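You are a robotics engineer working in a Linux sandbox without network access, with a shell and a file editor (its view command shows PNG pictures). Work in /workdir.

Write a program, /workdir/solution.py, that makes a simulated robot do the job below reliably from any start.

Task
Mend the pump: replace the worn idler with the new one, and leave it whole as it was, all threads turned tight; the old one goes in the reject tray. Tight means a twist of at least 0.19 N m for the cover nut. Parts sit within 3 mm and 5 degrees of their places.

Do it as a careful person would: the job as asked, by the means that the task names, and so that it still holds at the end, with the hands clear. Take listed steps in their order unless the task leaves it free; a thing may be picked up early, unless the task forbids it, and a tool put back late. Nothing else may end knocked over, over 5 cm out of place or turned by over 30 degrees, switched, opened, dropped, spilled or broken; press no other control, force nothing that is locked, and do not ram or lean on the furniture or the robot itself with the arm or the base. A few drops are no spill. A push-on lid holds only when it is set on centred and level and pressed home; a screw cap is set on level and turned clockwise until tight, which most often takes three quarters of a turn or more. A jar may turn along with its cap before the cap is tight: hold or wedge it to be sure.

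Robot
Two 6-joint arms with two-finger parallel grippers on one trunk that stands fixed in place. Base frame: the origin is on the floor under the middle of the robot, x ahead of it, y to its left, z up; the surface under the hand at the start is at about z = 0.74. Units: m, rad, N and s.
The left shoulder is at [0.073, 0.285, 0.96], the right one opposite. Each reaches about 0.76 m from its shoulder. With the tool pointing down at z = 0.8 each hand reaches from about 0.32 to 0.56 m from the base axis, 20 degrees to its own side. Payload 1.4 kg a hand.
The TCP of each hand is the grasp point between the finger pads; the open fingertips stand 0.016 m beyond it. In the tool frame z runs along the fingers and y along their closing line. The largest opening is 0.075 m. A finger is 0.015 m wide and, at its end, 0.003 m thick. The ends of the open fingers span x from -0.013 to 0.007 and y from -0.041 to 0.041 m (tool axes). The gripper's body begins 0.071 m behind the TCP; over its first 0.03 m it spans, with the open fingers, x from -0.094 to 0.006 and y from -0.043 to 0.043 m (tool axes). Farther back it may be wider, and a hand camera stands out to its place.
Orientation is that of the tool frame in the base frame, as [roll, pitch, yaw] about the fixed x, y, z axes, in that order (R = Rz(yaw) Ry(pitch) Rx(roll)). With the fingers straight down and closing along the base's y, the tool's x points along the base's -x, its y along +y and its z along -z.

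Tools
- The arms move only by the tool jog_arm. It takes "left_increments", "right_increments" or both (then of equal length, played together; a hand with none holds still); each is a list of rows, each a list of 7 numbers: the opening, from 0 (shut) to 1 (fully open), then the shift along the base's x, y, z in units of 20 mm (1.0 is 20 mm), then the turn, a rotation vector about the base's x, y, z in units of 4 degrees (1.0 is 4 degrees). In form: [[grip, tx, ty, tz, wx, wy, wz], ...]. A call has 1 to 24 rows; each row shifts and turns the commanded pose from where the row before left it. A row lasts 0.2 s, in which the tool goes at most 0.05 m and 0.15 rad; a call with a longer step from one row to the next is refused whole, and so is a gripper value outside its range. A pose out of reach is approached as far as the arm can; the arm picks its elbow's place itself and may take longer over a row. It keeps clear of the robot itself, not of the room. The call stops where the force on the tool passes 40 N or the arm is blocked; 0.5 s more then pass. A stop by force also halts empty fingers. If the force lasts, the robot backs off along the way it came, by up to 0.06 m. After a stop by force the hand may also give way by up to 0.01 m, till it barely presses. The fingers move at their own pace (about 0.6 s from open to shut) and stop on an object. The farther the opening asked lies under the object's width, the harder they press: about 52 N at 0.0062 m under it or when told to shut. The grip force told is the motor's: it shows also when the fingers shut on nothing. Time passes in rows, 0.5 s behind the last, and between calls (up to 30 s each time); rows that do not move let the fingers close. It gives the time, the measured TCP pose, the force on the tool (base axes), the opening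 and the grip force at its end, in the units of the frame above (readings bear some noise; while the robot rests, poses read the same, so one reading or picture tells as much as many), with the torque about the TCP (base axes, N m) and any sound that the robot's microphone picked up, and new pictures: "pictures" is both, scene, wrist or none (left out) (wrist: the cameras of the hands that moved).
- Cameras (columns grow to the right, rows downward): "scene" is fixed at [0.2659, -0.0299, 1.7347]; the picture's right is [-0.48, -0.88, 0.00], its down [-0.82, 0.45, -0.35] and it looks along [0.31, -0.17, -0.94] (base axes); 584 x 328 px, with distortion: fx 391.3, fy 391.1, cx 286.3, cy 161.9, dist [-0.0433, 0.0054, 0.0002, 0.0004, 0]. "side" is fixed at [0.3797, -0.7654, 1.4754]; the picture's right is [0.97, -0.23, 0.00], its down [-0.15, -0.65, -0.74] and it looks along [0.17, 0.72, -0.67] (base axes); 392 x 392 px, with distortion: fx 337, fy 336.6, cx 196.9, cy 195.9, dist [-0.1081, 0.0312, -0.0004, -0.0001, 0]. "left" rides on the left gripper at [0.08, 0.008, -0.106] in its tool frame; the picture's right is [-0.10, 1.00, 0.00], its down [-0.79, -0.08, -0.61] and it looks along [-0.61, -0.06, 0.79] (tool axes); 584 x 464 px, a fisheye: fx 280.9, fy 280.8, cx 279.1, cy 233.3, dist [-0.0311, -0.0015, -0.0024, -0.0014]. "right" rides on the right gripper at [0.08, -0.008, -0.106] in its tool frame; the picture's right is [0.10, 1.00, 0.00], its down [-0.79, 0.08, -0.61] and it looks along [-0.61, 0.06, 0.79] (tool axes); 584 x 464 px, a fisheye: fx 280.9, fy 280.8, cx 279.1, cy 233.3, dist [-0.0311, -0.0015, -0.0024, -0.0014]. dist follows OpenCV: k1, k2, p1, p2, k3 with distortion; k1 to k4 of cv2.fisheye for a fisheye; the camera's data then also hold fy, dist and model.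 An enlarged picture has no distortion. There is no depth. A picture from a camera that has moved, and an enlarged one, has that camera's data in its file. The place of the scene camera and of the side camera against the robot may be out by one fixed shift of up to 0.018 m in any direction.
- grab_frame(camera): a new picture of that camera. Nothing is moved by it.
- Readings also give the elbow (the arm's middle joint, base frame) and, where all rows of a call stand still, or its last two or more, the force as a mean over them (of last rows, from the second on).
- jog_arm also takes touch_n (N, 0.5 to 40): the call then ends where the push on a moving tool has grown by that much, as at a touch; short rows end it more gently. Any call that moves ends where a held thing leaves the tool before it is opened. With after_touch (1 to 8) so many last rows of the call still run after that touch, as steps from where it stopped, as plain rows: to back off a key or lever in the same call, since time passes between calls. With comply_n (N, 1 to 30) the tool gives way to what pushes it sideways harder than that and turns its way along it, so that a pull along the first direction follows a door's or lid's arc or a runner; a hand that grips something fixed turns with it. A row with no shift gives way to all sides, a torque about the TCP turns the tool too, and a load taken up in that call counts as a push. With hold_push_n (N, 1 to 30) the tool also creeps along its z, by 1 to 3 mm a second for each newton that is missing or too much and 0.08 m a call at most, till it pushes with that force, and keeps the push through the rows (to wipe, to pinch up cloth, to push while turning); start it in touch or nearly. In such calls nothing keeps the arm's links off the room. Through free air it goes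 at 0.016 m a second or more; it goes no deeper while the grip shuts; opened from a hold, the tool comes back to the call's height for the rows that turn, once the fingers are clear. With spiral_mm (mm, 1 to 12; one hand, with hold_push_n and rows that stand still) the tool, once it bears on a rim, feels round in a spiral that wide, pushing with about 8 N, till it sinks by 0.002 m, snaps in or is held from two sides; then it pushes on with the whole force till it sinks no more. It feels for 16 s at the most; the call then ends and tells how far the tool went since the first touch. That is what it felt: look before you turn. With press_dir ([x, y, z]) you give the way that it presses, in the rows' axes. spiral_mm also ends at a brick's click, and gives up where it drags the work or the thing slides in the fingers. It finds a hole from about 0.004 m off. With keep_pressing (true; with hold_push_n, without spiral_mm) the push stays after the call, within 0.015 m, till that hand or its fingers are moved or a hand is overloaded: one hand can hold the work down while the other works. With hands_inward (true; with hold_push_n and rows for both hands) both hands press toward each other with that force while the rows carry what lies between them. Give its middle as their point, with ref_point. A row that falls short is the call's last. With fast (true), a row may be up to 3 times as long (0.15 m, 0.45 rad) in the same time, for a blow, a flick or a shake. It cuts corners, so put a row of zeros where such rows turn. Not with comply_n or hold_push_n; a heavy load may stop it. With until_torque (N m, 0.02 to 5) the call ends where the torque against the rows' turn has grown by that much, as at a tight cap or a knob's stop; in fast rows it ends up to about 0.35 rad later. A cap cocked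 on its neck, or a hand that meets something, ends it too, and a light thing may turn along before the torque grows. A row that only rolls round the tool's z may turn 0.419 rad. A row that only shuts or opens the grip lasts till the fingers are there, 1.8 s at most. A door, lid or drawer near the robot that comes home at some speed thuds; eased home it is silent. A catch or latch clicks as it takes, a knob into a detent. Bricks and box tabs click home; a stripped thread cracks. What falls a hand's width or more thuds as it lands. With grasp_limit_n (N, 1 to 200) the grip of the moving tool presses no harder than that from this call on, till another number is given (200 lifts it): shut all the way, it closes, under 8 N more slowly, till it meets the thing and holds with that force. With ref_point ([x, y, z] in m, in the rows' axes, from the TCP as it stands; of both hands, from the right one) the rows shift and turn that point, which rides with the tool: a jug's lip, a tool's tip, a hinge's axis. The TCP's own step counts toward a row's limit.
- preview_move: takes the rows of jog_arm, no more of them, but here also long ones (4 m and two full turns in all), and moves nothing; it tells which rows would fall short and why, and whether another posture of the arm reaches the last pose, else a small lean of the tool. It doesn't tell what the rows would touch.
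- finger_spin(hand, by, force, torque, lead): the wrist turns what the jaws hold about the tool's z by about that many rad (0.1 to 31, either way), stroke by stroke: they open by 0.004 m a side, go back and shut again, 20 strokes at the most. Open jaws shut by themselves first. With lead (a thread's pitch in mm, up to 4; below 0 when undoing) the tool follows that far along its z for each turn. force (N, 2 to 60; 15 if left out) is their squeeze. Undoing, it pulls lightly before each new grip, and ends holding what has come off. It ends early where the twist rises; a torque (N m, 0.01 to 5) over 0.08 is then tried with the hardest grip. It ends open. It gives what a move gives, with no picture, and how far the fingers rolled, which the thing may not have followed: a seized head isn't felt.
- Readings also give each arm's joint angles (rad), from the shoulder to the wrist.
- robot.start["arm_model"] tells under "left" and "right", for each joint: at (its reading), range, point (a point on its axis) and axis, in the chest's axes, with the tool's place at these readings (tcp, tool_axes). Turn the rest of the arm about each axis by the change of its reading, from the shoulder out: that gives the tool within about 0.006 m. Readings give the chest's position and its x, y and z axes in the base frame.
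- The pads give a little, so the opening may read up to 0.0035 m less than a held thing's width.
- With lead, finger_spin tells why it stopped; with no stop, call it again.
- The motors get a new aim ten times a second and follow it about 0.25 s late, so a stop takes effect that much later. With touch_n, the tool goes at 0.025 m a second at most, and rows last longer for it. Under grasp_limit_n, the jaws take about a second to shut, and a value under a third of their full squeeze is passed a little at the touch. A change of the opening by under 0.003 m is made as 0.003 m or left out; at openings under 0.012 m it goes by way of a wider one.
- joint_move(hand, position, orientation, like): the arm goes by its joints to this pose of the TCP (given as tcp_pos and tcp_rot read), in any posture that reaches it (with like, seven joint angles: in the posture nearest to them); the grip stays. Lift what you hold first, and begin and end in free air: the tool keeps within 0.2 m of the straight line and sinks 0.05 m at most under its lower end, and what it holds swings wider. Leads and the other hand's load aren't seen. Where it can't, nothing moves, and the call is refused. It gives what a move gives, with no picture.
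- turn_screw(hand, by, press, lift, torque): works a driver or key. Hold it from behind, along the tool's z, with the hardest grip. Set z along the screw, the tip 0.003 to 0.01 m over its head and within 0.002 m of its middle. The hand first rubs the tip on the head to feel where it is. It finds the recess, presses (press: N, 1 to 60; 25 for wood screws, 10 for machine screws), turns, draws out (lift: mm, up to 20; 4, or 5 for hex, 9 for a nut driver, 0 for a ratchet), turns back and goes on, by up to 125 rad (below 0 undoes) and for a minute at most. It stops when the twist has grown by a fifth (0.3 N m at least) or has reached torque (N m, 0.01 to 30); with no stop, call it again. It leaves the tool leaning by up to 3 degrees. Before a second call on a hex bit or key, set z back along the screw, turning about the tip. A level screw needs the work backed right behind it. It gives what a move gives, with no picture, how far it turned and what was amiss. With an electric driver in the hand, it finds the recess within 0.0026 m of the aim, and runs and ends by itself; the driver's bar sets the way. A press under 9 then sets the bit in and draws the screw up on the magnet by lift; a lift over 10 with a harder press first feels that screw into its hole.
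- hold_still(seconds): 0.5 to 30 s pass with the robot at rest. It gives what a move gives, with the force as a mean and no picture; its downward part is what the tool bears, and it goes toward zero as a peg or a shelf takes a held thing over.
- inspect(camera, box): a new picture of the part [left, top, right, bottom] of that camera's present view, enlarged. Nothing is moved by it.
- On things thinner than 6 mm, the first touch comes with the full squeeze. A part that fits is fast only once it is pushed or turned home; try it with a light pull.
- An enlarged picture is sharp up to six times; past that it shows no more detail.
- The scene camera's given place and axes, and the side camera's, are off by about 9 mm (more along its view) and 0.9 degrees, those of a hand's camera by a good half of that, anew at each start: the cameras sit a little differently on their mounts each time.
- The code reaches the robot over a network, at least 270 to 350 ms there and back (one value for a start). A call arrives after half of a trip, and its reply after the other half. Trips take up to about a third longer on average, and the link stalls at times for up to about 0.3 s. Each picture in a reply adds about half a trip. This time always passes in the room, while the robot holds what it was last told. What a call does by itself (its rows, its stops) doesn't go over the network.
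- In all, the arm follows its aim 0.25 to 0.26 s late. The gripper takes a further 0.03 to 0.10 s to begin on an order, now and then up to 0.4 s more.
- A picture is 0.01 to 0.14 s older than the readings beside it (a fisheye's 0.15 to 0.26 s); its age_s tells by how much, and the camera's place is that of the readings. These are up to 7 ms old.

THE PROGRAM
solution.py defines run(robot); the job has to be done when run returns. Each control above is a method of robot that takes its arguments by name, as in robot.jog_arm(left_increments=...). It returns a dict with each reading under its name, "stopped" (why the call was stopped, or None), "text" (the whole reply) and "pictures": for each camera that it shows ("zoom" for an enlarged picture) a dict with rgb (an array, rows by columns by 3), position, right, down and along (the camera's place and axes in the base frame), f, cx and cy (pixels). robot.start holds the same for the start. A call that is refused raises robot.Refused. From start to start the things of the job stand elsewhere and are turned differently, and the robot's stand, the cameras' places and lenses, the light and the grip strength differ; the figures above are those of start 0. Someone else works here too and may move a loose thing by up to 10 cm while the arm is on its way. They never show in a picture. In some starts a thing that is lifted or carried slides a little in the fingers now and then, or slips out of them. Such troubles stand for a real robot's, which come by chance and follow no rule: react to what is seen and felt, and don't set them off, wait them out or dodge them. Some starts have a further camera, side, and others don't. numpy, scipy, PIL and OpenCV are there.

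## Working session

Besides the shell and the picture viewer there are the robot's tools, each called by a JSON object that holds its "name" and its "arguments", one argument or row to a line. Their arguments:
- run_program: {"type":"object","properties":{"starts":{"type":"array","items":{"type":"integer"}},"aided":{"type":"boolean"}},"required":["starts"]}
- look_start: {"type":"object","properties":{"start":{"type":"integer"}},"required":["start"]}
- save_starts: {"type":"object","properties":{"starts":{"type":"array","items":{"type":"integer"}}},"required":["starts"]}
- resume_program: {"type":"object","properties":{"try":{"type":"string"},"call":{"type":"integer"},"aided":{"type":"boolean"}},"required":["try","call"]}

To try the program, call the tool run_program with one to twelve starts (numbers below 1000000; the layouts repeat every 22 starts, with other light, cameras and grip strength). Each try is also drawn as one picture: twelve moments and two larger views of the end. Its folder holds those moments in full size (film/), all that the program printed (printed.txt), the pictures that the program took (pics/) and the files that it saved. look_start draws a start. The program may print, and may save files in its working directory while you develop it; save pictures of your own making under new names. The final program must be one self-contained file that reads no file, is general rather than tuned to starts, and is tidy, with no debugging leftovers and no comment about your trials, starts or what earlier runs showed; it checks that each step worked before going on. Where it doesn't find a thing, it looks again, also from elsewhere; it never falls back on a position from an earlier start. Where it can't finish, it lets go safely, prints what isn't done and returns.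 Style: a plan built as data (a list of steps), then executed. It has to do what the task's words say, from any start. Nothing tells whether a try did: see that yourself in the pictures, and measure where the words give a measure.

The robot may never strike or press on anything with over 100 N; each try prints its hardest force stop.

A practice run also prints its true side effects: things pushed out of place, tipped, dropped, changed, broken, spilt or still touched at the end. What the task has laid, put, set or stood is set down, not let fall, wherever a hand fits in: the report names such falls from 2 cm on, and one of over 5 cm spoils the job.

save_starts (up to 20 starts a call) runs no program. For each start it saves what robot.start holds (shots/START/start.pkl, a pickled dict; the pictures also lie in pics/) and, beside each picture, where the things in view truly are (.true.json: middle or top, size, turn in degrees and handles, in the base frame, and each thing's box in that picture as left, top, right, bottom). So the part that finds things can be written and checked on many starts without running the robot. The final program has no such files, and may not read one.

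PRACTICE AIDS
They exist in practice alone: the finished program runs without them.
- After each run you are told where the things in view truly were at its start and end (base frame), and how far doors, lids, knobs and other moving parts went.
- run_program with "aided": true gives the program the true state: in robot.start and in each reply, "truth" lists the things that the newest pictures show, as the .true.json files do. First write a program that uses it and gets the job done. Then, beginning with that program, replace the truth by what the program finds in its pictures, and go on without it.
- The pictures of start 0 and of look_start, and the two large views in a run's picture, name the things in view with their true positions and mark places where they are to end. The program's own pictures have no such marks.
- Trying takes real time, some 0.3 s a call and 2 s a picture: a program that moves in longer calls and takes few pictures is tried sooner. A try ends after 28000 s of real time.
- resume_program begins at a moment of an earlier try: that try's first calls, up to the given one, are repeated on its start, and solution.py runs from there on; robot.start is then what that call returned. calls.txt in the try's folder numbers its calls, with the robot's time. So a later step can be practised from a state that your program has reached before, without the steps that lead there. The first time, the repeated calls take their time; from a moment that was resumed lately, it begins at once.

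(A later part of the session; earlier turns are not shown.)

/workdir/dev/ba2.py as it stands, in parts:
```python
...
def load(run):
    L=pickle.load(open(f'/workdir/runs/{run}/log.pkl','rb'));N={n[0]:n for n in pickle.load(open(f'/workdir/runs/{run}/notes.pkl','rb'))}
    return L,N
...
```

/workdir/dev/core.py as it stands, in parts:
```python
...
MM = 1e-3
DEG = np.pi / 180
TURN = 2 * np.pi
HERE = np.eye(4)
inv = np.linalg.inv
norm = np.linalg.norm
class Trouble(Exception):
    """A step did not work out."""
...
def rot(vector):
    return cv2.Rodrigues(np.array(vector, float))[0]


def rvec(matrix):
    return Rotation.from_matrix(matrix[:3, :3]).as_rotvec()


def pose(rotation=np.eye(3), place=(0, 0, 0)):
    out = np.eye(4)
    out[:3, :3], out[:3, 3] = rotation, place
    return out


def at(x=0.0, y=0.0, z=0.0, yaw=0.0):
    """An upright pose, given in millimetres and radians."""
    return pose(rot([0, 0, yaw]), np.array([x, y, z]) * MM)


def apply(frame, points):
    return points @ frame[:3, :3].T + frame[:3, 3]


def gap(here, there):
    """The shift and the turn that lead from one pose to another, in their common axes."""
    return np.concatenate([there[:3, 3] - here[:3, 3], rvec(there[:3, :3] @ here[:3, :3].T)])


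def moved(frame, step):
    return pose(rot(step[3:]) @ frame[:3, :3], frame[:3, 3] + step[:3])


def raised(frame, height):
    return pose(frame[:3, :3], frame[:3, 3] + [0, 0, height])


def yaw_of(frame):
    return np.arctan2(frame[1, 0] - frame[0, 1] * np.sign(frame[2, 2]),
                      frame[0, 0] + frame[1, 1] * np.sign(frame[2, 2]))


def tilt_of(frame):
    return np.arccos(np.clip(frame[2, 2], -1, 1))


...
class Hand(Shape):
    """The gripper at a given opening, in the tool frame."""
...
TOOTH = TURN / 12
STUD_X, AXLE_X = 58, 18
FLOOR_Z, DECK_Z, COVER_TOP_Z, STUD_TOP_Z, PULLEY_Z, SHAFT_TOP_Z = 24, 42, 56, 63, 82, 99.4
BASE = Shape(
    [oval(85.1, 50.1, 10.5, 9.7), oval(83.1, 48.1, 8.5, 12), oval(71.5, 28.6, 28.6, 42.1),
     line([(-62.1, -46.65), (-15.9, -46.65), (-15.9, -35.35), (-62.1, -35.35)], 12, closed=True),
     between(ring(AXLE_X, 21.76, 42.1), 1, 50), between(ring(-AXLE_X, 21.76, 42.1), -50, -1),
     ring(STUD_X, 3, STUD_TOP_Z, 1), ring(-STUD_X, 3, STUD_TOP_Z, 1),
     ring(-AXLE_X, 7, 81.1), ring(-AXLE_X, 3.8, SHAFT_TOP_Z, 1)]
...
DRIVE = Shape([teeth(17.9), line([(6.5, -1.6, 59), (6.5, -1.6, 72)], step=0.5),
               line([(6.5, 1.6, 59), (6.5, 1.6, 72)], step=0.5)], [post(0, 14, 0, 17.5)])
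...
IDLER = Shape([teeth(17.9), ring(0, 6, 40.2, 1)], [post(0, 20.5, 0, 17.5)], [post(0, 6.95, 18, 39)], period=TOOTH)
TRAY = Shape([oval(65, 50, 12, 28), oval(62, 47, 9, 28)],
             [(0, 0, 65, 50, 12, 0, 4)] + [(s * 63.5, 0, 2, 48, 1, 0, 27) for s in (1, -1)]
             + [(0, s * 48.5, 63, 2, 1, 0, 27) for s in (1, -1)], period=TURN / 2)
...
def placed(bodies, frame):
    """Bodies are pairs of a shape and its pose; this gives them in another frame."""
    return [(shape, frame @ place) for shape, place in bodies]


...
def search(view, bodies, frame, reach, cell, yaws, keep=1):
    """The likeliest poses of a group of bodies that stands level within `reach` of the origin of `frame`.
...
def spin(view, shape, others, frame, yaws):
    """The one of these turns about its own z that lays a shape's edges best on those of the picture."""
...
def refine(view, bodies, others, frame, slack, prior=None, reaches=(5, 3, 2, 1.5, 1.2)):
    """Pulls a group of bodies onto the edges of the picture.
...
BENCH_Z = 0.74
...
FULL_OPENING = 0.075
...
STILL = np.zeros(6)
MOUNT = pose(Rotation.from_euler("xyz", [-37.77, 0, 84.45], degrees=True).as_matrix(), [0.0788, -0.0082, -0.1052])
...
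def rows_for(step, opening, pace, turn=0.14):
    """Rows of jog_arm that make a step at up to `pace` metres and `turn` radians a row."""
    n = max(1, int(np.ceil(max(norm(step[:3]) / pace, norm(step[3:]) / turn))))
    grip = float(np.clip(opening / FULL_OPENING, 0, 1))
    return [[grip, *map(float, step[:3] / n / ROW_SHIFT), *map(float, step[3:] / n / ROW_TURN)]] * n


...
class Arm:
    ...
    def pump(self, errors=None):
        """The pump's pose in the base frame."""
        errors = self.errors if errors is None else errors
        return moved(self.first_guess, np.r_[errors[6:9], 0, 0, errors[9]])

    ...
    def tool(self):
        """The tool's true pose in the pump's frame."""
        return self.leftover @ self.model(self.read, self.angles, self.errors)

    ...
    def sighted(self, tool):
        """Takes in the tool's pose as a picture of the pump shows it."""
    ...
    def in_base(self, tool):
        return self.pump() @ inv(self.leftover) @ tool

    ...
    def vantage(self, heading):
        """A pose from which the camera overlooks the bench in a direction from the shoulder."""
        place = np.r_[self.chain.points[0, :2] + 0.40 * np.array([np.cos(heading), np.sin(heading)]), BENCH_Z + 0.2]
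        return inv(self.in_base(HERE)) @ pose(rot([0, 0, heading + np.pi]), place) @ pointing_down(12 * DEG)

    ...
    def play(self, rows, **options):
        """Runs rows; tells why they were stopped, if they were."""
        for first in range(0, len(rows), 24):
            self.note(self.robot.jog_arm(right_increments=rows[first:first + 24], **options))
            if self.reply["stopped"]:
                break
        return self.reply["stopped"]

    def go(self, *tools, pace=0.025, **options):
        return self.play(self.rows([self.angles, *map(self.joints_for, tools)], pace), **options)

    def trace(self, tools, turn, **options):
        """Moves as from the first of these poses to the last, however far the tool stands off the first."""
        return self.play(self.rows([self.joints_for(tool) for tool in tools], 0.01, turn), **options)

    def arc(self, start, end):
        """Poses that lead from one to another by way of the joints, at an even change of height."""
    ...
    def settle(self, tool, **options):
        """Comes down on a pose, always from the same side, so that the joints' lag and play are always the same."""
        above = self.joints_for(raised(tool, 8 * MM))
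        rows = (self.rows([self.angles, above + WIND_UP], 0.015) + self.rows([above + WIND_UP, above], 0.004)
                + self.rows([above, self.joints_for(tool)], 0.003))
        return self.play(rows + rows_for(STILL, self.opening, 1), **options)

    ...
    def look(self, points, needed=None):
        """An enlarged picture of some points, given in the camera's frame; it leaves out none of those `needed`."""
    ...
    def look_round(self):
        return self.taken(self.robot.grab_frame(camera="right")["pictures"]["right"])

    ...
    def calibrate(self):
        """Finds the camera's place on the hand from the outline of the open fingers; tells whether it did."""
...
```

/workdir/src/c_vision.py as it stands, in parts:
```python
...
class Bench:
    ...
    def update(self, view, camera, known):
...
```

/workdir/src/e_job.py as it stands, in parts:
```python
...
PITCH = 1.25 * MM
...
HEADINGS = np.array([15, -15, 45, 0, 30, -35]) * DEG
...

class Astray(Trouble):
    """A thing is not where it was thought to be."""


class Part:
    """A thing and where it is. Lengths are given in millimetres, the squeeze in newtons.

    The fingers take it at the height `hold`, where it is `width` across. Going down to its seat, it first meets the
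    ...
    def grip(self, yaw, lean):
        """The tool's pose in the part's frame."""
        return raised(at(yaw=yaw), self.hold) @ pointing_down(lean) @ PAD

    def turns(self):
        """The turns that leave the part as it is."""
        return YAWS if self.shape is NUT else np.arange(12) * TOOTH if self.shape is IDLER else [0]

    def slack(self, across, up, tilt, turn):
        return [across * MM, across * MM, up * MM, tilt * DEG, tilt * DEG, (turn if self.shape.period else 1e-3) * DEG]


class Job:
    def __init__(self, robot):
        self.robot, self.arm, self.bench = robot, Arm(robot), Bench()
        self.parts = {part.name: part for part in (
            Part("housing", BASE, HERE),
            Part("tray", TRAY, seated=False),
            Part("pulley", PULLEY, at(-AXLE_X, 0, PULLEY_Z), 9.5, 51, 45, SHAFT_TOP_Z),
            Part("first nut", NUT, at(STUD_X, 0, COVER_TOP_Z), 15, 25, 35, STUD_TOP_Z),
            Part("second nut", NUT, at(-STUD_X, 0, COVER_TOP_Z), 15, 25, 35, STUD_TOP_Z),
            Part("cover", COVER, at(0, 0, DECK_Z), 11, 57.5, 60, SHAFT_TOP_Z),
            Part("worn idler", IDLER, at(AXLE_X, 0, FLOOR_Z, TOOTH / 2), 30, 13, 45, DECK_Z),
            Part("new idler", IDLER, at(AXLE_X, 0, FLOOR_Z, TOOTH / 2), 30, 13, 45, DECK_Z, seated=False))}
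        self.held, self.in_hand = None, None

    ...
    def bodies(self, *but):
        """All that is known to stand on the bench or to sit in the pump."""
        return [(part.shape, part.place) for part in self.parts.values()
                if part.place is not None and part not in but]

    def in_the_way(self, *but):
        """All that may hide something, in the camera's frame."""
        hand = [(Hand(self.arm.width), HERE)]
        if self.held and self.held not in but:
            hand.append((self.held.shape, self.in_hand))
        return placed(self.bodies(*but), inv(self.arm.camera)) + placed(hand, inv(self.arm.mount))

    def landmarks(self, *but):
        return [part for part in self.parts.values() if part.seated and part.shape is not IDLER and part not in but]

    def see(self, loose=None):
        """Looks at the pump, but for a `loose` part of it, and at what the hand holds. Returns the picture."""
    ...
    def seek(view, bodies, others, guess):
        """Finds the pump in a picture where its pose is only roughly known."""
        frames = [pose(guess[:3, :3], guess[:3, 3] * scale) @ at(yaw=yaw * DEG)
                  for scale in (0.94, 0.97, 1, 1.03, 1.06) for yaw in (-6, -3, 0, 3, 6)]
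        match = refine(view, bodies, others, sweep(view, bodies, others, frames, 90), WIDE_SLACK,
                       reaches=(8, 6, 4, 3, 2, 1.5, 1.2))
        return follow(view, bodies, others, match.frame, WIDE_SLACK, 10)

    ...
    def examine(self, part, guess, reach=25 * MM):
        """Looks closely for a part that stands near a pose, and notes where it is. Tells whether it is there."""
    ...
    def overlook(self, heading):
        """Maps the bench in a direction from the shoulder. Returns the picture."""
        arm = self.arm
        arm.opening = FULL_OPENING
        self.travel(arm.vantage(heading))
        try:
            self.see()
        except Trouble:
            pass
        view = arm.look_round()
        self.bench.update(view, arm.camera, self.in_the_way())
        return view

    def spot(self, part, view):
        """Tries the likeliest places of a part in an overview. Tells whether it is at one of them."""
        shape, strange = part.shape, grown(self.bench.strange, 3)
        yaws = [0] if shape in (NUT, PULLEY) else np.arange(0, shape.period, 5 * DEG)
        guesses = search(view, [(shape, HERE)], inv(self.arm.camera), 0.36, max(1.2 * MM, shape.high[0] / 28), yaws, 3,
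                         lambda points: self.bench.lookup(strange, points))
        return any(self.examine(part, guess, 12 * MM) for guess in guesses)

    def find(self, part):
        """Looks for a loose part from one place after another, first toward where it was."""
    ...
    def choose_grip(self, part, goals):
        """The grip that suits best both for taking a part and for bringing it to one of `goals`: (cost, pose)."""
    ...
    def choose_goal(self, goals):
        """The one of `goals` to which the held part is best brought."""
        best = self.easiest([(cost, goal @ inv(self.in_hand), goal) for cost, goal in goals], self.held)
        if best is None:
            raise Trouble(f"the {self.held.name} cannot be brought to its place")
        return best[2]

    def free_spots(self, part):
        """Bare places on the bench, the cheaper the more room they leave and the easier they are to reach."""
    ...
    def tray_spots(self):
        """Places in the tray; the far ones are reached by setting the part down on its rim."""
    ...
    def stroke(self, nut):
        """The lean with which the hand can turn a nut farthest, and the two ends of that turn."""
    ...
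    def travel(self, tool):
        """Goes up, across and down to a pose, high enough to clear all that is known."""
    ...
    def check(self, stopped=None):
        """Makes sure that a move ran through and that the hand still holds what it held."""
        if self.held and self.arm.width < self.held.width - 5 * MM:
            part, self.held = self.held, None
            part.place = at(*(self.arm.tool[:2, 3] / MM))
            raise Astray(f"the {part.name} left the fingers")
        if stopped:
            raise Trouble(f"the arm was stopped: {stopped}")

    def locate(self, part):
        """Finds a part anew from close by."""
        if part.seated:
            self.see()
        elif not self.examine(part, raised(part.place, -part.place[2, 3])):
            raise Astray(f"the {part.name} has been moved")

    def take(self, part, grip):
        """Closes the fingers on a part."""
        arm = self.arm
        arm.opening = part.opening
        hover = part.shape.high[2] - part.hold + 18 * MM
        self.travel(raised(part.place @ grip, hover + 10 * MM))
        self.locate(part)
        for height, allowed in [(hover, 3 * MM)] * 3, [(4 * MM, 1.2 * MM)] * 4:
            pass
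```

View /workdir/runs/009_start0/film.png

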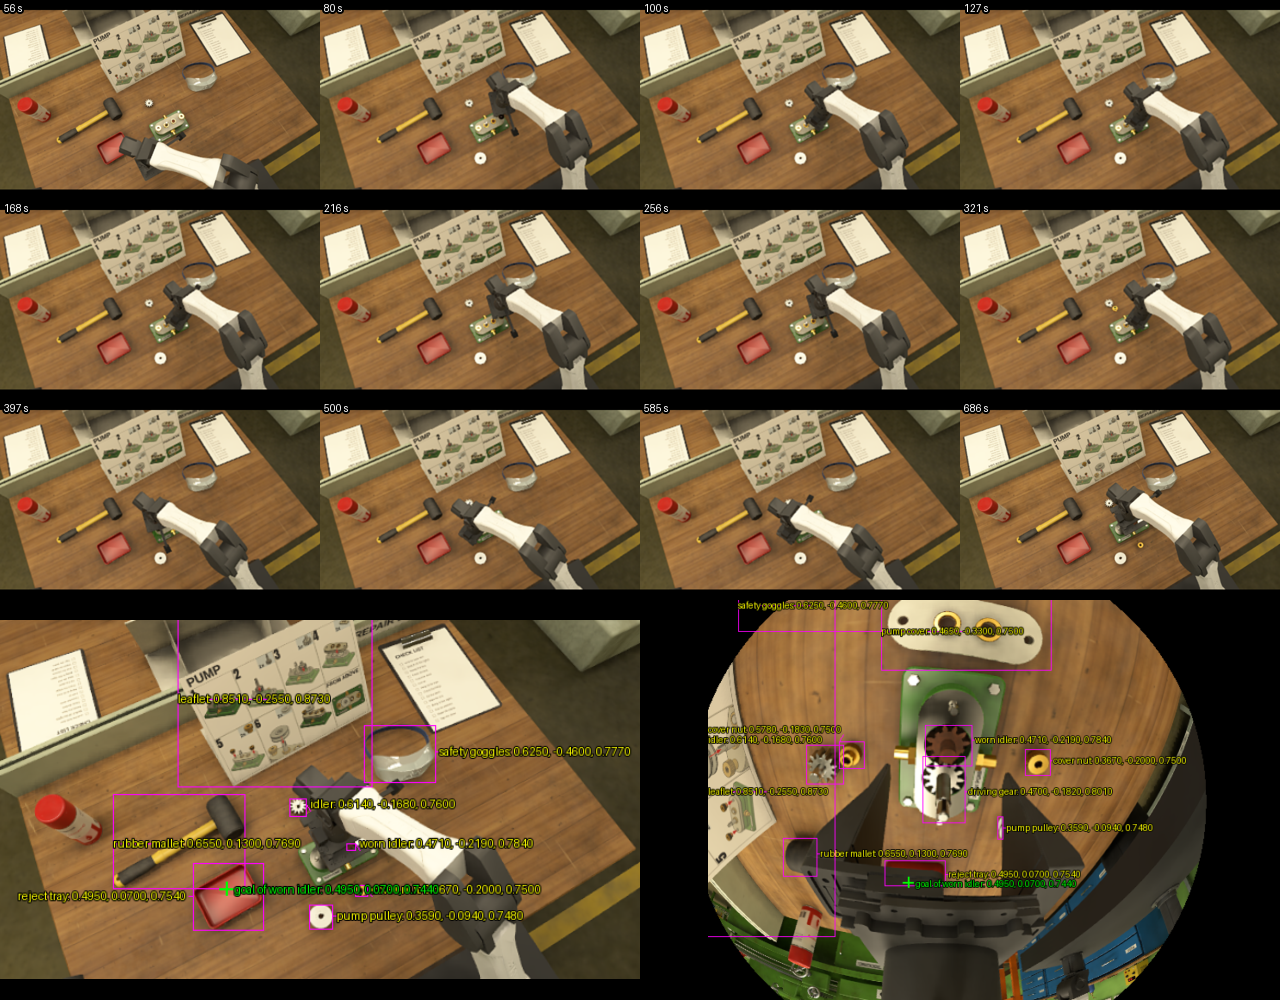

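```bash
cd /workdir && python3 - <<'E'
s=open('src/e_job.py').read()
i=s.index('    def locate(self, part):')
s=s[:i]
s=s.replace('''        arm.opening = FULL_OPENING
        self.travel(arm.vantage(heading))
''','''        if not self.held:
            arm.opening = FULL_OPENING
        self.travel(arm.vantage(heading))
''')
s=s.replace('''class Astray(Trouble):
    """A thing is not where it was thought to be."""
''','''class Astray(Trouble):
    """A thing is not where it was thought to be."""

    def __init__(self, part, how):
        super().__init__(f"the {part.name} {how}")
        self.part = part
''')
s=s.replace('''raise Astray(f"the {part.name} left the fingers")''','''raise Astray(part, "left the fingers")''')
s+='''    def locate(self, part):
        """Finds a part anew from close by."""
        if part.seated or part is self.held:
            self.see()
        elif not self.examine(part, part.place):
            raise Astray(part, "has been moved")

    def steer(self, part, aim, allowed):
        """Brings the tool to the pose that `aim` gives, looking at the part again after each move."""
        arm = self.arm
        for attempt in range(9):
            step = gap(arm.tool, aim())
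            miss = norm(np.r_[step[:2], step[2] / 2, step[3:] * part.shape.high[0] * 0.7])
            if attempt and miss < allowed * (1 + max(0, attempt - 2) / 4):
                return
            self.check(arm.settle(moved(arm.tool, step * (0.7 if attempt and miss < 3 * MM else 1))))
            self.locate(part)
        raise Trouble(f"the hand does not come to rest at the {part.name}")

    def shut(self, part):
        """Closes the fingers on a part that is between them."""
        arm = self.arm
        arm.grip(0, grasp_limit_n=part.squeeze)
        if abs(arm.width - part.width) > 3 * MM:
            arm.grip(part.opening)
            raise Astray(part, "is not between the fingers")
        self.held, self.in_hand = part, inv(arm.tool) @ part.place
        self.in_hand[1, 3] = -(self.in_hand[:3, 2] * part.hold)[1]
        part.place = None

    def let_go(self, place):
        part, self.held = self.held, None
        part.place = place
        self.arm.grip(part.opening)

    def take(self, part, grip):
        """Comes down over a part and grips it."""
        arm = self.arm
        arm.opening = part.opening
        hover = part.shape.high[2] - part.hold + 18 * MM
        self.travel(raised(part.place @ grip, hover + 10 * MM))
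        self.locate(part)
        self.steer(part, lambda: raised(part.place @ grip, hover), 3 * MM)
        self.steer(part, lambda: raised(part.place @ grip, 4 * MM), 1.2 * MM)
        self.check(arm.go(raised(arm.tool, (part.place @ grip)[2, 3] - arm.tool[2, 3]), pace=0.003))
        self.shut(part)

    def carried(self):
        """The pose of the held part."""
        return self.arm.tool @ self.in_hand

    def lift(self):
        """Draws the held part straight up, clear of the pump if it sits in it."""
        part, arm = self.held, self.arm
        top = raised(arm.tool, part.entry + 8 * MM - self.carried()[2, 3] if part.seated else 15 * MM)
        part.seated = False
        for force in 25, 32, 39:
            stopped = arm.go(top, pace=0.004, touch_n=force)
            self.check()
            if not stopped:
                return
        raise Trouble(f"the {part.name} does not come off")

    def pick(self, part, goals):
        """Takes up a part, unless it is in the hand already."""
        if self.held is not part:
            self.take(part, self.choose_grip(part, goals))
            self.lift()

    def set_down(self, goal):
        """Lowers the held part till it stands, lets go and looks whether it stays."""
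        part, arm = self.held, self.arm
        self.travel(raised(goal, 12 * MM) @ inv(self.in_hand))
        for _ in range(6):
            before = arm.tool[2, 3]
            touched = arm.go(raised(arm.tool, -20 * MM), pace=0.002, touch_n=6)
            self.check()
            if touched and (before - arm.tool[2, 3] < 3 * MM or self.carried()[2, 3] < goal[2, 3]):
                break
        else:
            raise Trouble(f"the {part.name} finds nothing to stand on")
        self.let_go(pose(rot([0, 0, yaw_of(goal)]), goal[:3, 3]))
        self.check(arm.go(raised(arm.tool, part.shape.high[2] - part.hold + 20 * MM), pace=0.006))
        self.locate(part)

    def insert(self, goal):
        """Lines the held part up over its seat and lowers it to `goal`."""
        part, arm = self.held, self.arm

        def over(height):
            return raised(goal, height - goal[2, 3]) @ inv(self.in_hand)

        self.travel(over(part.entry + 15 * MM))
        self.see()
        for _ in range(4):
            self.steer(part, lambda: over(part.entry + 4 * MM), 0.6 * MM)
            for push in 7, 10, 14:
                arm.go(raised(arm.tool, goal[2, 3] - 6 * MM - self.carried()[2, 3]), pace=0.003, touch_n=push)
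                self.check()
                self.see()
                if self.carried()[2, 3] < goal[2, 3] + 1 * MM:
                    return
                arm.play(rows_for(STILL, 0, 1) * 3, hold_push_n=push, spiral_mm=3, press_dir=[0, 0, -1])
                self.check()
                self.see()
            self.check(arm.go(raised(arm.tool, part.entry + 8 * MM - self.carried()[2, 3]), pace=0.004))
            self.see()
        raise Trouble(f"the {part.name} does not go onto its seat")

    def gauge(self, part):
        """Looks at a part that sits on the pump and notes how high it is. Returns its height over its seat."""
        view, arm = self.see(part), self.arm
        body, others, guess = [(part.shape, HERE)], self.in_the_way(part), inv(arm.camera) @ part.place
        match = max((refine(view, body, others, guess @ at(z=z), part.slack(0.3, 10, 0.5, 3)) for z in (-1.5, 0, 1.5)),
                    key=lambda m: m.count)
        if match.support < 0.55:
            raise Astray(part, "does not sit on the pump")
        part.place = raised(part.place, (arm.camera @ match.frame)[2, 3] - part.place[2, 3])
        return part.place[2, 3] - part.seat[2, 3]

    def turn(self, nut, lean, start, end, rate=0.14, **options):
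        """Swings the hand round a nut's stud from one yaw to another; a gripped nut is led along its thread."""
        lead = PITCH / TURN if self.held else 0
        yaws = np.linspace(start, end, int(abs(end - start) / (0.96 * rate)) + 2)
        stopped = self.arm.trace([raised(nut.seat, lead * (yaw - start)) @ nut.grip(yaw, lean) for yaw in yaws], rate,
                                 **options)
        self.check()
        return stopped

    def regrip(self, nut, lean, start, end):
        """Lets a nut go, swings the hand back and takes the nut again. Returns its height over its seat."""
        arm = self.arm
        self.let_go(raised(nut.seat, self.carried()[2, 3] - nut.seat[2, 3]))
        self.check(self.turn(nut, lean, start, end))
        for _ in range(4):
            height = self.gauge(nut)
            step = gap(arm.tool, nut.place @ nut.grip(end, lean))
            if norm(step[:3]) > 1.2 * MM:
                self.check(arm.go(moved(arm.tool, 0.7 * step), pace=0.003))
            if norm(step[:3]) < 3 * MM:
                break
        self.shut(nut)
        return height

    def comes_off(self):
        """Pulls lightly at the held nut; where its thread holds it, the hand comes back."""
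        arm = self.arm
        up = rows_for(np.r_[0, 0, 7 * MM, 0, 0, 0], 0, 0.003)
        self.check(arm.play(up))
        self.see()
        if self.carried()[2, 3] > STUD_TOP_Z * MM + 1.2 * MM:
            return True
        self.check(arm.play(rows_for(np.r_[0, 0, -7 * MM, 0, 0, 0], 0, 0.003)))
        return False

    def read_drive(self):
        """Finds how the driving gear is turned, and with it how the idler and the pulley have to go in."""
        drive, view = self.parts["driving gear"], self.see()
        frame = spin(view, DRIVE, self.in_the_way(drive), inv(self.arm.camera) @ drive.place,
                     np.arange(-14, 14.1, 0.5) * DEG)
        yaw = yaw_of(self.arm.camera @ frame)
        drive.place = at(-AXLE_X, 0, FLOOR_Z, yaw)
        self.parts["pulley"].seat = at(-AXLE_X, 0, PULLEY_Z, yaw)
        self.parts["new idler"].seat = at(AXLE_X, 0, FLOOR_Z, TOOTH / 2 - yaw)

    # ------------------------------------------------------------ the steps of the plan

    def make_room(self):
        """Takes the left hand out of the right one's way."""
        step = np.r_[0, 0.33 - self.robot.start["left_tcp_pos"][1], 0, 0, 0, 0]
        if step[1] > 0:
            reply = self.robot.jog_arm(left_increments=rows_for(step, FULL_OPENING, 0.025))
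            self.check(reply["stopped"])

    def find_pump(self):
        arm, calibrated = self.arm, False
        bodies = [(part.shape, part.place) for part in self.landmarks()]
        for heading in HEADINGS:
            self.check(arm.go(*arm.arc(arm.tool, arm.vantage(heading))))
            calibrated = calibrated or arm.calibrate()
            if not calibrated:
                continue
            ahead = at(*arm.tool[:2, 3] / MM)
            guesses = search(arm.look_round(), bodies, inv(arm.camera) @ ahead, 0.3, 3 * MM, np.arange(72) * 5 * DEG, 3)
            for guess in guesses:
                frame = inv(arm.camera) @ ahead @ guess
                view = arm.look(apply(frame, 1.2 * BASE.points))
                hand = placed([(Hand(arm.width), HERE)], inv(arm.mount))
                match = max((self.seek(view, bodies, hand, frame @ at(yaw=yaw)) for yaw in (0, np.pi)),
                            key=lambda m: m.count)
                if match.support > 0.7 and match.count > 200:
                    seen = arm.in_base(arm.camera @ match.frame)
                    arm.first_guess = pose(rot([0, 0, yaw_of(seen)]), [*seen[:2, 3], BENCH_Z])
                    arm.sighted(inv(arm.mount @ match.frame))
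                    return
        raise Trouble("the pump is nowhere to be seen")

    def survey(self):
        """Maps the bench and finds the new idler and the tray on it."""
        wanted = [self.parts["tray"], self.parts["new idler"]]
        for count, heading in enumerate(HEADINGS):
            if count < 3 or wanted:
                view = self.overlook(heading)
                wanted = [part for part in wanted if not self.spot(part, view)]
        if wanted:
            raise Trouble(f"the {wanted[0].name} is nowhere to be seen")

    def park(self, part):
        """Stands a part on a free place of the bench."""
        goals = self.free_spots(part)
        self.pick(part, goals)
        self.set_down(self.choose_goal(goals))

    def unscrew(self, nut):
        """Turns a nut off its stud and keeps it in the hand."""
        if not nut.seated:
            return
        lean, first, last = self.stroke(nut)
        self.take(nut, nut.grip(first, lean))
        height = 0
        for _ in range(45):
            self.check(self.turn(nut, lean, first, last))
            if height > 4 * MM and self.comes_off():
                return self.lift()
            height = self.regrip(nut, lean, last, first)
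        raise Trouble(f"the {nut.name} does not come off its stud")

    def discard(self, part):
        """Stands a part in the reject tray."""
        tray = self.parts["tray"]
        self.pick(part, self.tray_spots())
        self.travel(raised(self.choose_goal(self.tray_spots()), 50 * MM) @ inv(self.in_hand))
        self.locate(tray)
        self.set_down(self.choose_goal(self.tray_spots()))

    def fit(self, part):
        """Puts a part on its seat in the pump."""
        goals = [(0, part.seat @ at(yaw=yaw)) for yaw in part.turns()]
        self.pick(part, goals)
        goal = self.choose_goal(goals)
        self.insert(goal)
        part.seated = True
        self.let_go(goal)
        self.check(self.arm.go(raised(self.arm.tool, part.shape.high[2] - part.hold + 20 * MM), pace=0.006))
        if self.gauge(part) > 1.5 * MM:
            raise Trouble(f"the {part.name} is not down on its seat")
        part.place = goal

    def screw_on(self, nut):
        """Starts a nut on its stud and turns it tight."""
        lean, first, last = self.stroke(nut)
        goal = raised(nut.seat @ at(yaw=last), STUD_TOP_Z * MM - nut.seat[2, 3])
        self.pick(nut, [(0, goal)])
        raise Trouble("todo")

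    def stand_clear(self):
        self.travel(self.arm.vantage(HEADINGS[0]))

    def carry_out(self, action, *names):
        """Does one step; where a thing has gone astray, looks for it and begins the step again."""
        for _ in range(4):
            try:
                return action(self, *(self.parts[name] for name in names))
            except Astray as astray:
                print(f"Looking again: {astray}.")
                self.find(astray.part)
        raise Trouble("things keep going astray")


PLAN = [
    (Job.make_room,),
    (Job.find_pump,),
    (Job.survey,),
    (Job.park, "pulley"),
    (Job.unscrew, "first nut"),
    (Job.park, "first nut"),
    (Job.unscrew, "second nut"),
    (Job.park, "second nut"),
    (Job.park, "cover"),
    (Job.discard, "worn idler"),
    (Job.fit, "new idler"),
    (Job.fit, "cover"),
    (Job.screw_on, "first nut"),
    (Job.screw_on, "second nut"),
    (Job.fit, "pulley"),
    (Job.stand_clear,),
]
'''
s=s.replace('''            Part("tray", TRAY, seated=False),
''','''            Part("driving gear", DRIVE, at(-AXLE_X, 0, FLOOR_Z)),
            Part("tray", TRAY, seated=False),
''')
s=s.replace("if part.seated and part.shape is not IDLER and part not in but]","\n                if part.seated and part.shape not in (IDLER, DRIVE) and part not in (self.held, *but)]").replace("self.parts.values() \n","self.parts.values()\n")
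open('src/e_job.py','w').write(s)
E
cat > dev/harness.py <<'E'
import pickle,traceback,time,os,sys,glob,functools
np.set_printoptions(precision=2,suppress=True,linewidth=220)
STOP_AFTER=99; EXPERIMENT=None
def fmt(T): return f"{T[:3,3]*1000} r{rvec(T)/DEG}" if T[2,2]>0 else f"{T[:3,3]*1000} yaw{yaw_of(T)/DEG:.1f} lean{180-tilt_of(T)/DEG:.1f}"
def fg(g): return f"{g[:3]*1000} r{g[3:]/DEG}"
def short(r): return f"t{r.get('time_s')} F{r.get('right_force')} M{r.get('right_moment')} w{r.get('right_gripper_width')} g{r.get('right_gripper_force')} "+' | '.join(l for l in r['text'].split('\n') if not l.startswith(('time_s','left_','right_','chest','right joints allow','truth')))[:330]
class Log:
    def __init__(s,robot): s.r=robot; s.start=robot.start; s.Refused=robot.Refused; s.n=0; s.t=0; s.pics={}; s.log=[]
    def __getattr__(s,n):
        def f(**k):
            r=getattr(s.r,n)(**k); s.n+=1; s.t=r.get('time_s',s.t)
            s.log.append((s.n,n,k,{a:b for a,b in r.items() if a!='pictures'}))
            if n in('inspect','grab_frame'):
                p=dict(list(r['pictures'].values())[0]); p['rgb']=cv2.imencode('.jpg',p['rgb'],[cv2.IMWRITE_JPEG_QUALITY,97])[1]; s.pics[s.n]=[p,None]
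            else:
                o={a:b for a,b in k.items() if 'increments' not in a}
                if o or r['stopped'] or 'heard' in r['text'] or 'sound' in r['text']: say(f"#{s.n} {o} {short(r)}")
            return r
        return f
DEPTH=[0]
def say(*a): print('  '*DEPTH[0]+' '.join(map(str,a)))
def snapshot(job): return dict(parts={n:(p.place,p.seated) for n,p in job.parts.items()},held=job.held and job.held.name,in_hand=job.in_hand,tool=job.arm.tool,mount=job.arm.mount,width=job.arm.width)
def show(v):
    if isinstance(v,Part): return v.name
    if isinstance(v,np.ndarray) and v.shape==(4,4): return fmt(v)
    if isinstance(v,(float,np.floating)): return f'{v:.4f}'
    if isinstance(v,tuple): return '('+','.join(map(show,v))+')'
    if isinstance(v,(list,View)) or callable(v): return '.'
    return str(v)
def traced(name,enter=True):
    f=getattr(Job,name)
    @functools.wraps(f)
    def g(job,*a,**k):
        head=f"{name}({', '.join(map(show,a))})"
        if enter: say(f"> {head} #{job.robot.n} t{job.robot.t}"); DEPTH[0]+=1
        MATCHES.clear(); before=job.arm.tool
        try: r=f(job,*a,**k)
        finally:
            if enter: DEPTH[0]-=1
            if job.robot.n in job.robot.pics: job.robot.pics[job.robot.n][1]=snapshot(job)
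        if name=='see': say(f"see #{job.robot.n} {' '.join(MATCHES)} jump {fg(gap(before,job.arm.tool))}"+(f" carried {fmt(job.carried())} hand {job.in_hand[:3,3]*1000}" if job.held else f" tool {fmt(job.arm.tool)}"))
        elif name=='examine': say(f"examine #{job.robot.n} {a[0].name} {r} {' '.join(MATCHES)} guess {a[1][:3,3]*1000} -> {fmt(a[0].place) if r else ''}")
        elif r is not None or not enter: say(f"= {head} -> {show(r)}")
        return r
    setattr(Job,name,g)
MATCHES=[]
_follow=follow
def follow(*a,**k):
    m=_follow(*a,**k); MATCHES.append(f'{m.support:.2f}/{m.count}'); return m
for n in 'take lift set_down insert regrip comes_off overlook find steer'.split(): traced(n)
for n in 'see examine gauge choose_grip choose_goal stroke'.split(): traced(n,False)
def save_state(job,index):
    a=job.arm
    st=dict(index=index,n=job.robot.n,arm={k:v for k,v in a.__dict__.items() if k not in('robot','chain','lens','reply')},chain=a.chain.__dict__,lens={**a.lens.__dict__,'blurred':{}},bench=(job.bench.bare,job.bench.strange),
            parts={n:(p.place,p.seated,p.seat) for n,p in job.parts.items()},held=job.held and job.held.name,in_hand=job.in_hand,extra={k:v for k,v in job.__dict__.items() if k not in('robot','arm','bench','parts','held','in_hand')})
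    pickle.dump(st,open(f'state_{job.robot.n}.pkl','wb'))
def load_state(robot,path):
    st=pickle.load(open(path,'rb')); now=robot.start
    robot.start=pickle.load(open('/workdir/shots/0/start.pkl','rb')); job=Job(robot); robot.start=now
    job.arm.__dict__.update(st['arm']); job.arm.chain.__dict__.update(st['chain']); job.arm.lens.__dict__.update(st['lens']); job.bench.bare,job.bench.strange=st['bench']
    for n,(a,b,c) in st['parts'].items(): p=job.parts[n]; p.place,p.seated,p.seat=a,b,c
    job.held=st['held'] and job.parts[st['held']]; job.in_hand=st['in_hand']; job.__dict__.update(st['extra']); robot.n=st['n']
    return job,st['index']
RESUME=None
def run(robot):
    robot=Log(robot); t0=time.process_time()
    job,first=load_state(robot,'/workdir/runs/'+RESUME) if RESUME else (Job(robot),0)
    try:
        if EXPERIMENT: EXPERIMENT(job)
        else:
            for index,step in list(enumerate(PLAN))[first:STOP_AFTER]:
                say(f'===== {index} {step[0].__name__} {step[1:]} #{robot.n} t{robot.t} cpu{time.process_time()-t0:.0f}')
                job.carry_out(*step); save_state(job,index+1)
                if index in(1,2,3): say('errors',job.arm.errors[:6]/DEG,job.arm.errors[6:]*1000,'pump',fmt(job.arm.pump()),'mount',fg(gap(MOUNT,job.arm.mount)))
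            say(f'FINISHED #{robot.n} t{robot.t} cpu{time.process_time()-t0:.0f}')
    except Exception: traceback.print_exc(file=sys.stdout)
    pickle.dump(robot.pics,open('pics.pkl','wb')); pickle.dump(robot.log,open('log.pkl','wb'))
E
cat > dev/build.py <<'E'
import sys,glob
src=''.join(open(f).read() for f in sorted(glob.glob('/workdir/src/*.py')))
open('/workdir/dev/core.py','w').write(src)
if len(sys.argv)>1:
    src+='\n'+open('/workdir/dev/harness.py').read()+'\n'+''.join(open('/workdir/dev/'+a).read() if a.endswith('.py') else a+'\n' for a in sys.argv[1:])
open('/workdir/solution.py','w').write(src.rstrip()+'\n')
E
python3 dev/build.py STOP_AFTER=4 && python3 -c "import solution" && cat shots/0/pics/000_scene.true.json | head -c 1500; nproc
```

```text
{"time_s": 0.0, "things": [{"name": "idler", "centre": [0.614, -0.168, 0.76], "size": [0.042, 0.042, 0.04], "yaw": -140.0, "tilt": 0, "foot_top_z": [0.74, 0.78], "box": [264, 163, 279, 179]}, {"name": "pump cover", "centre": [0.47, -0.2, 0.792], "size": [0.144, 0.058, 0.021], "yaw": -90.0, "tilt": 0, "foot_top_z": [0.782, 0.803], "box": [283, 188, 329, 228]}, {"name": "pump pulley", "centre": [0.47, -0.182, 0.83], "size": [0.052, 0.052, 0.016], "yaw": -90.0, "tilt": 0, "foot_top_z": [0.822, 0.838], "box": [293, 195, 315, 218]}, {"name": "cover nut", "centre": [0.47, -0.142, 0.806], "size": [0.026, 0.026, 0.021], "yaw": -90.0, "tilt": 0, "foot_top_z": [0.796, 0.817], "box": [284, 210, 295, 222]}, {"name": "cover nut", "centre": [0.47, -0.258, 0.806], "size": [0.026, 0.026, 0.021], "yaw": -90.0, "tilt": 0, "foot_top_z": [0.796, 0.817], "box": [326, 189, 336, 197]}, {"name": "worn idler", "centre": [0.471, -0.219, 0.784], "size": [0.042, 0.039, 0.04], "yaw": 75.0, "tilt": 0, "foot_top_z": [0.764, 0.804], "box": [314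, 200, 320, 206]}, {"name": "pump scrap", "top": [0.495, 0.07, 0.744], "size": [0.124, 0.094], "yaw": -87.0}, {"name": "reject tray", "centre": [0.495, 0.07, 0.754], "size": [0.13, 0.1, 0.028], "yaw": -87.0, "tilt": 0, "foot_top_z": [0.74, 0.768], "box": [176, 222, 240, 283]}, {"name": "safety goggles", "centre": [0.625, -0.46, 0.777], "size": [0.164, 0.159, 0.076], "yaw": -102.0, "tilt": 1, "foot_top_z": [0.739, 0.816], "box": [332, 96, 397, 148]}]}2
```

{"name": "run_program", "arguments": {
  "starts": [0,8]
}}

```text
start 0: the program ran to its end; ended at 69 s after 34 calls; force stops 0; side effects: none; picture: runs/010_start0/film.png
truly, at the start (base frame, m): idler middle [0.614, -0.168, 0.76], turned -140.0 degrees; pump cover middle [0.47, -0.2, 0.792], turned -90.0 degrees; pump pulley middle [0.47, -0.182, 0.83], turned -90.0 degrees; cover nut middle [0.47, -0.142, 0.806], turned -90.0 degrees; cover nut middle [0.47, -0.258, 0.806], turned -90.0 degrees; worn idler middle [0.471, -0.219, 0.784], turned 75.0 degrees; pump scrap top [0.495, 0.07, 0.744], turned -87.0 degrees; reject tray middle [0.495, 0.07, 0.754], turned -87.0 degrees; safety goggles middle [0.625, -0.46, 0.777], turned -102.0 degrees
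truly, at the end (base frame, m): driving gear middle [0.47, -0.182, 0.801], turned -90.0 degrees; idler middle [0.614, -0.168, 0.76], turned -140.0 degrees; pump cover middle [0.47, -0.2, 0.792], turned -90.0 degrees; pump pulley middle [0.476, -0.371, 0.748], turned -119.0 degrees; cover nut middle [0.47, -0.142, 0.806], turned -90.0 degrees; cover nut middle [0.47, -0.258, 0.806], turned -90.0 degrees; worn idler middle [0.471, -0.219, 0.784], turned 75.0 degrees; pump scrap top [0.495, 0.07, 0.744], turned -87.0 degrees; safety goggles middle [0.625, -0.46, 0.777], turned -102.0 degrees; leaflet middle [0.851, -0.255, 0.873], turned -86.0 degrees; reject tray middle [0.495, 0.07, 0.754], turned -87.0 degrees; rubber mallet middle [0.655, 0.13, 0.769], turned -86.0 degrees
True 0.79/269 guess [-266.68   23.39    0.  ] -> [-270.93   25.63   -2.1 ] r[0.   0.   3.08]
examine #10 new idler True 0.61/108 guess [-30.  141.6   0. ] -> [-30.92 140.41   2.64] r[ 0.    0.   10.53]
> overlook(-0.2618) #10 t15.9
  see #12 0.83/1018 jump [-1.87 12.7  -0.74] r[0.17 0.22 0.15] tool [205.11 -18.09 198.73] yaw-107.4 lean12.4
= overlook(-0.2618) -> .
> overlook(0.7854) #13 t23.9
  see #16 0.77/967 jump [ 1.64  0.45 -0.74] r[-0.03 -0.37  0.02] tool [-182.49 -120.16  196.78] yaw-45.5 lean11.9
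= overlook(0.7854) -> .
errors [ 0.   -0.63  0.15  1.8  -0.02  3.26] [-12.77  -0.99   3.41 -58.16] pump [ 463.7  -197.64  743.41] r[  0.     0.   -89.93] mount [  2.21   0.03 -11.9 ] r[-0.36  0.03  0.23]
===== 3 park ('pulley',) #17 t33.2 cpu12
= choose_grip(pulley, .) -> [ 1.04 -3.89 17.93] yaw-75.0 lean10.0
> take(pulley, [ 1.04 -3.89 17.93] yaw-75.0 lean10.0) #17 t33.2
  see #19 0.83/974 jump [ 0.58 -0.54 -0.37] r[-0.05  0.   -0.15] tool [-11.91  -6.23 136.05] yaw-74.3 lean9.5
  > steer(pulley, ., 0.0030) #19 t39.2
    see #21 0.83/974 jump [-1.65 -0.44  0.23] r[0.01 0.11 0.12] tool [-22.73  -3.97 124.52] yaw-75.1 lean10.5
    see #23 0.84/973 jump [-0.5   0.17  0.03] r[ 0.09  0.06 -0.07] tool [-17.99  -3.66 123.33] yaw-75.2 lean10.1
  > steer(pulley, ., 0.0012) #23 t46.3
    see #25 0.84/943 jump [ 0.19  0.06 -0.11] r[ 0.03 -0.08 -0.02] tool [-17.28  -2.89 104.73] yaw-75.0 lean9.8
  #27 {'grasp_limit_n': 45} t54.2 F[-3.1, -0.9, 0.2] M[0.01, 0.0, -0.02] w0.0509 g41.7 
> lift() #27 t54.2
  #28 {'touch_n': 25} t56.4 F[0.5, -0.2, -1.2] M[0.0, -0.03, -0.01] w0.0509 g40.8 
= choose_goal(.) -> [170.   5.   0.] r[  0.   0. -30.]
> set_down([170.   5.   0.] r[  0.   0. -30.]) #28 t56.4
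  #30 {'touch_n': 6} t64.3 F[-3.0, -0.2, 0.0] M[0.02, 0.02, 0.0] w0.0509 g41.9 stopped in row 11 (right hand): the force on the tool changed by as much as was asked; the commanded pose now lies on the row's line, as far along as the tool got
  #31 {'touch_n': 6} t65.6 F[-0.9, 1.0, 2.6] M[-0.07, 0.04, 0.0] w0.0509 g41.3 stopped in row 2 (right hand): the force on the tool changed by as much as was asked; the commanded pose now lies on the row's line, as far along as the tool got
  examine #34 pulley True 0.83/287 guess [170.   5.   0.] -> [171.41   5.38   2.59] r[  0.   0. -36.]
errors [ 0.   -0.56  0.29  1.64 -0.05  3.2 ] [-12.52  -1.43   2.4  -58.92] pump [ 463.95 -198.07  742.4 ] r[  0.     0.   -89.98] mount [  2.21   0.03 -11.9 ] r[-0.36  0.03  0.23]
FINISHED #34 t68.8 cpu16

start 8: the program ran to its end; ended at 76 s after 39 calls; force stops 0; side effects: none; picture: runs/010_start8/film.png
truly, at the start (base frame, m): driving gear middle [0.47, -0.182, 0.801], turned -90.0 degrees; idler middle [0.369, -0.392, 0.76], turned 47.0 degrees; pump cover middle [0.47, -0.2, 0.792], turned -90.0 degrees; pump pulley middle [0.47, -0.182, 0.83], turned -90.0 degrees; cover nut middle [0.47, -0.142, 0.806], turned -90.0 degrees; cover nut middle [0.47, -0.258, 0.806], turned -90.0 degrees; worn idler middle [0.471, -0.219, 0.784], turned 75.0 degrees; pump scrap top [0.421, -0.062, 0.744], turned -153.0 degrees; reject tray middle [0.421, -0.062, 0.754], turned -153.0 degrees; safety goggles middle [0.625, -0.46, 0.777], turned -102.0 degrees
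truly, at the end (base frame, m): driving gear middle [0.47, -0.182, 0.801], turned -90.0 degrees; idler middle [0.369, -0.392, 0.76], turned 47.0 degrees; pump cover middle [0.47, -0.2, 0.792], turned -90.0 degrees; pump pulley middle [0.472, -0.371, 0.748], turned -120.0 degrees; cover nut middle [0.47, -0.142, 0.806], turned -90.0 degrees; cover nut middle [0.47, -0.258, 0.806], turned -90.0 degrees; worn idler middle [0.471, -0.219, 0.784], turned 75.0 degrees; pump scrap top [0.421, -0.062, 0.744], turned -153.0 degrees; safety goggles middle [0.625, -0.46, 0.777], turned -102.0 degrees; reject tray middle [0.421, -0.062, 0.754], turned -153.0 degrees; leaflet middle [0.847, -0.156, 0.873], turned -91.0 degrees
.4   0. ] -> 
examine #11 new idler False 0.14/23 guess [-117.6   10.8    0. ] -> 
examine #12 new idler False 0.21/36 guess [-85.2 -50.4   0. ] -> 
> overlook(-0.2618) #12 t16.5
  see #14 0.80/966 jump [-3.71 -3.27  1.36] r[0.33 0.28 0.17] tool [206.61 -20.28 198.62] yaw-103.8 lean12.3
= overlook(-0.2618) -> .
examine #16 new idler True 0.89/150 guess [ 192. -102.    0.] -> [ 191.   -101.25   -0.04] r[ 0.    0.   16.95]
> overlook(0.7854) #16 t25.9
  see #19 0.78/970 jump [ 2.77  0.67 -2.65] r[-0.13 -0.48  0.29] tool [-171.68 -113.34  194.53] yaw-45.5 lean11.8
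= overlook(0.7854) -> .
errors [-0.01 -0.95  0.24  2.69 -2.04 -0.55] [-20.21   6.53   6.11  12.93] pump [ 458.99 -193.52  746.11] r[  0.     0.   -89.54] mount [ 4.09  4.9  -9.5 ] r[-0.17 -0.03  0.07]
===== 3 park ('pulley',) #20 t36.4 cpu13
= choose_grip(pulley, .) -> [ 1.04 -3.89 17.93] yaw-75.0 lean10.0
> take(pulley, [ 1.04 -3.89 17.93] yaw-75.0 lean10.0) #20 t36.4
  see #22 0.84/979 jump [ 1.23 -0.55  0.05] r[ 0.18  0.24 -0.32] tool [-15.38  -6.04 134.74] yaw-74.9 lean10.2
  > steer(pulley, ., 0.0030) #22 t42.4
    see #24 0.84/979 jump [-1.9  -0.53 -0.13] r[ 0.17 -0.    0.27] tool [-21.71  -4.52 126.79] yaw-75.7 lean10.4
    see #26 0.82/958 jump [0.43 0.39 0.31] r[ 0.13 -0.01 -0.08] tool [-18.07  -3.71 123.44] yaw-74.8 lean10.2
  > steer(pulley, ., 0.0012) #26 t49.8
    see #28 0.82/920 jump [ 0.  -0.6 -0.1] r[ 0.01 -0.07  0.05] tool [-17.68  -2.69 103.31] yaw-75.2 lean10.0
    see #30 0.83/930 jump [ 0.17 -0.27 -0.07] r[ 0.07 -0.09 -0.04] tool [-16.62  -3.16 104.47] yaw-74.9 lean9.8
  #32 {'grasp_limit_n': 45} t61.2 F[-2.7, 0.1, 1.7] M[0.02, -0.04, -0.01] w0.0508 g42.6 
> lift() #32 t61.2
  #33 {'touch_n': 25} t63.4 F[1.2, 0.8, -2.1] M[0.06, -0.05, 0.0] w0.0508 g42.8 
= choose_goal(.) -> [170.   5.   0.] r[  0.   0. -30.]
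> set_down([170.   5.   0.] r[  0.   0. -30.]) #33 t63.4
  #35 {'touch_n': 6} t70.9 F[-0.9, -0.1, 6.0] M[0.01, 0.18, 0.0] w0.0508 g42.8 
  #36 {'touch_n': 6} t72.5 F[-3.5, 0.8, 1.2] M[0.0, -0.05, 0.03] w0.0508 g42.7 stopped in row 4 (right hand): the force on the tool changed by as much as was asked; the commanded pose now lies on the row's line, as far along as the tool got
  examine #39 pulley True 0.85/292 guess [170.   5.   0.] -> [169.11   3.     1.8 ] r[  0.   0. -30.]
errors [-0.01 -0.88  0.49  2.37 -2.03 -0.55] [-19.79   6.33   4.55  12.26] pump [ 459.41 -193.71  744.55] r[  0.     0.   -89.57] mount [ 4.09  4.9  -9.5 ] r[-0.17 -0.03  0.07]
FINISHED #39 t75.5 cpu17
```

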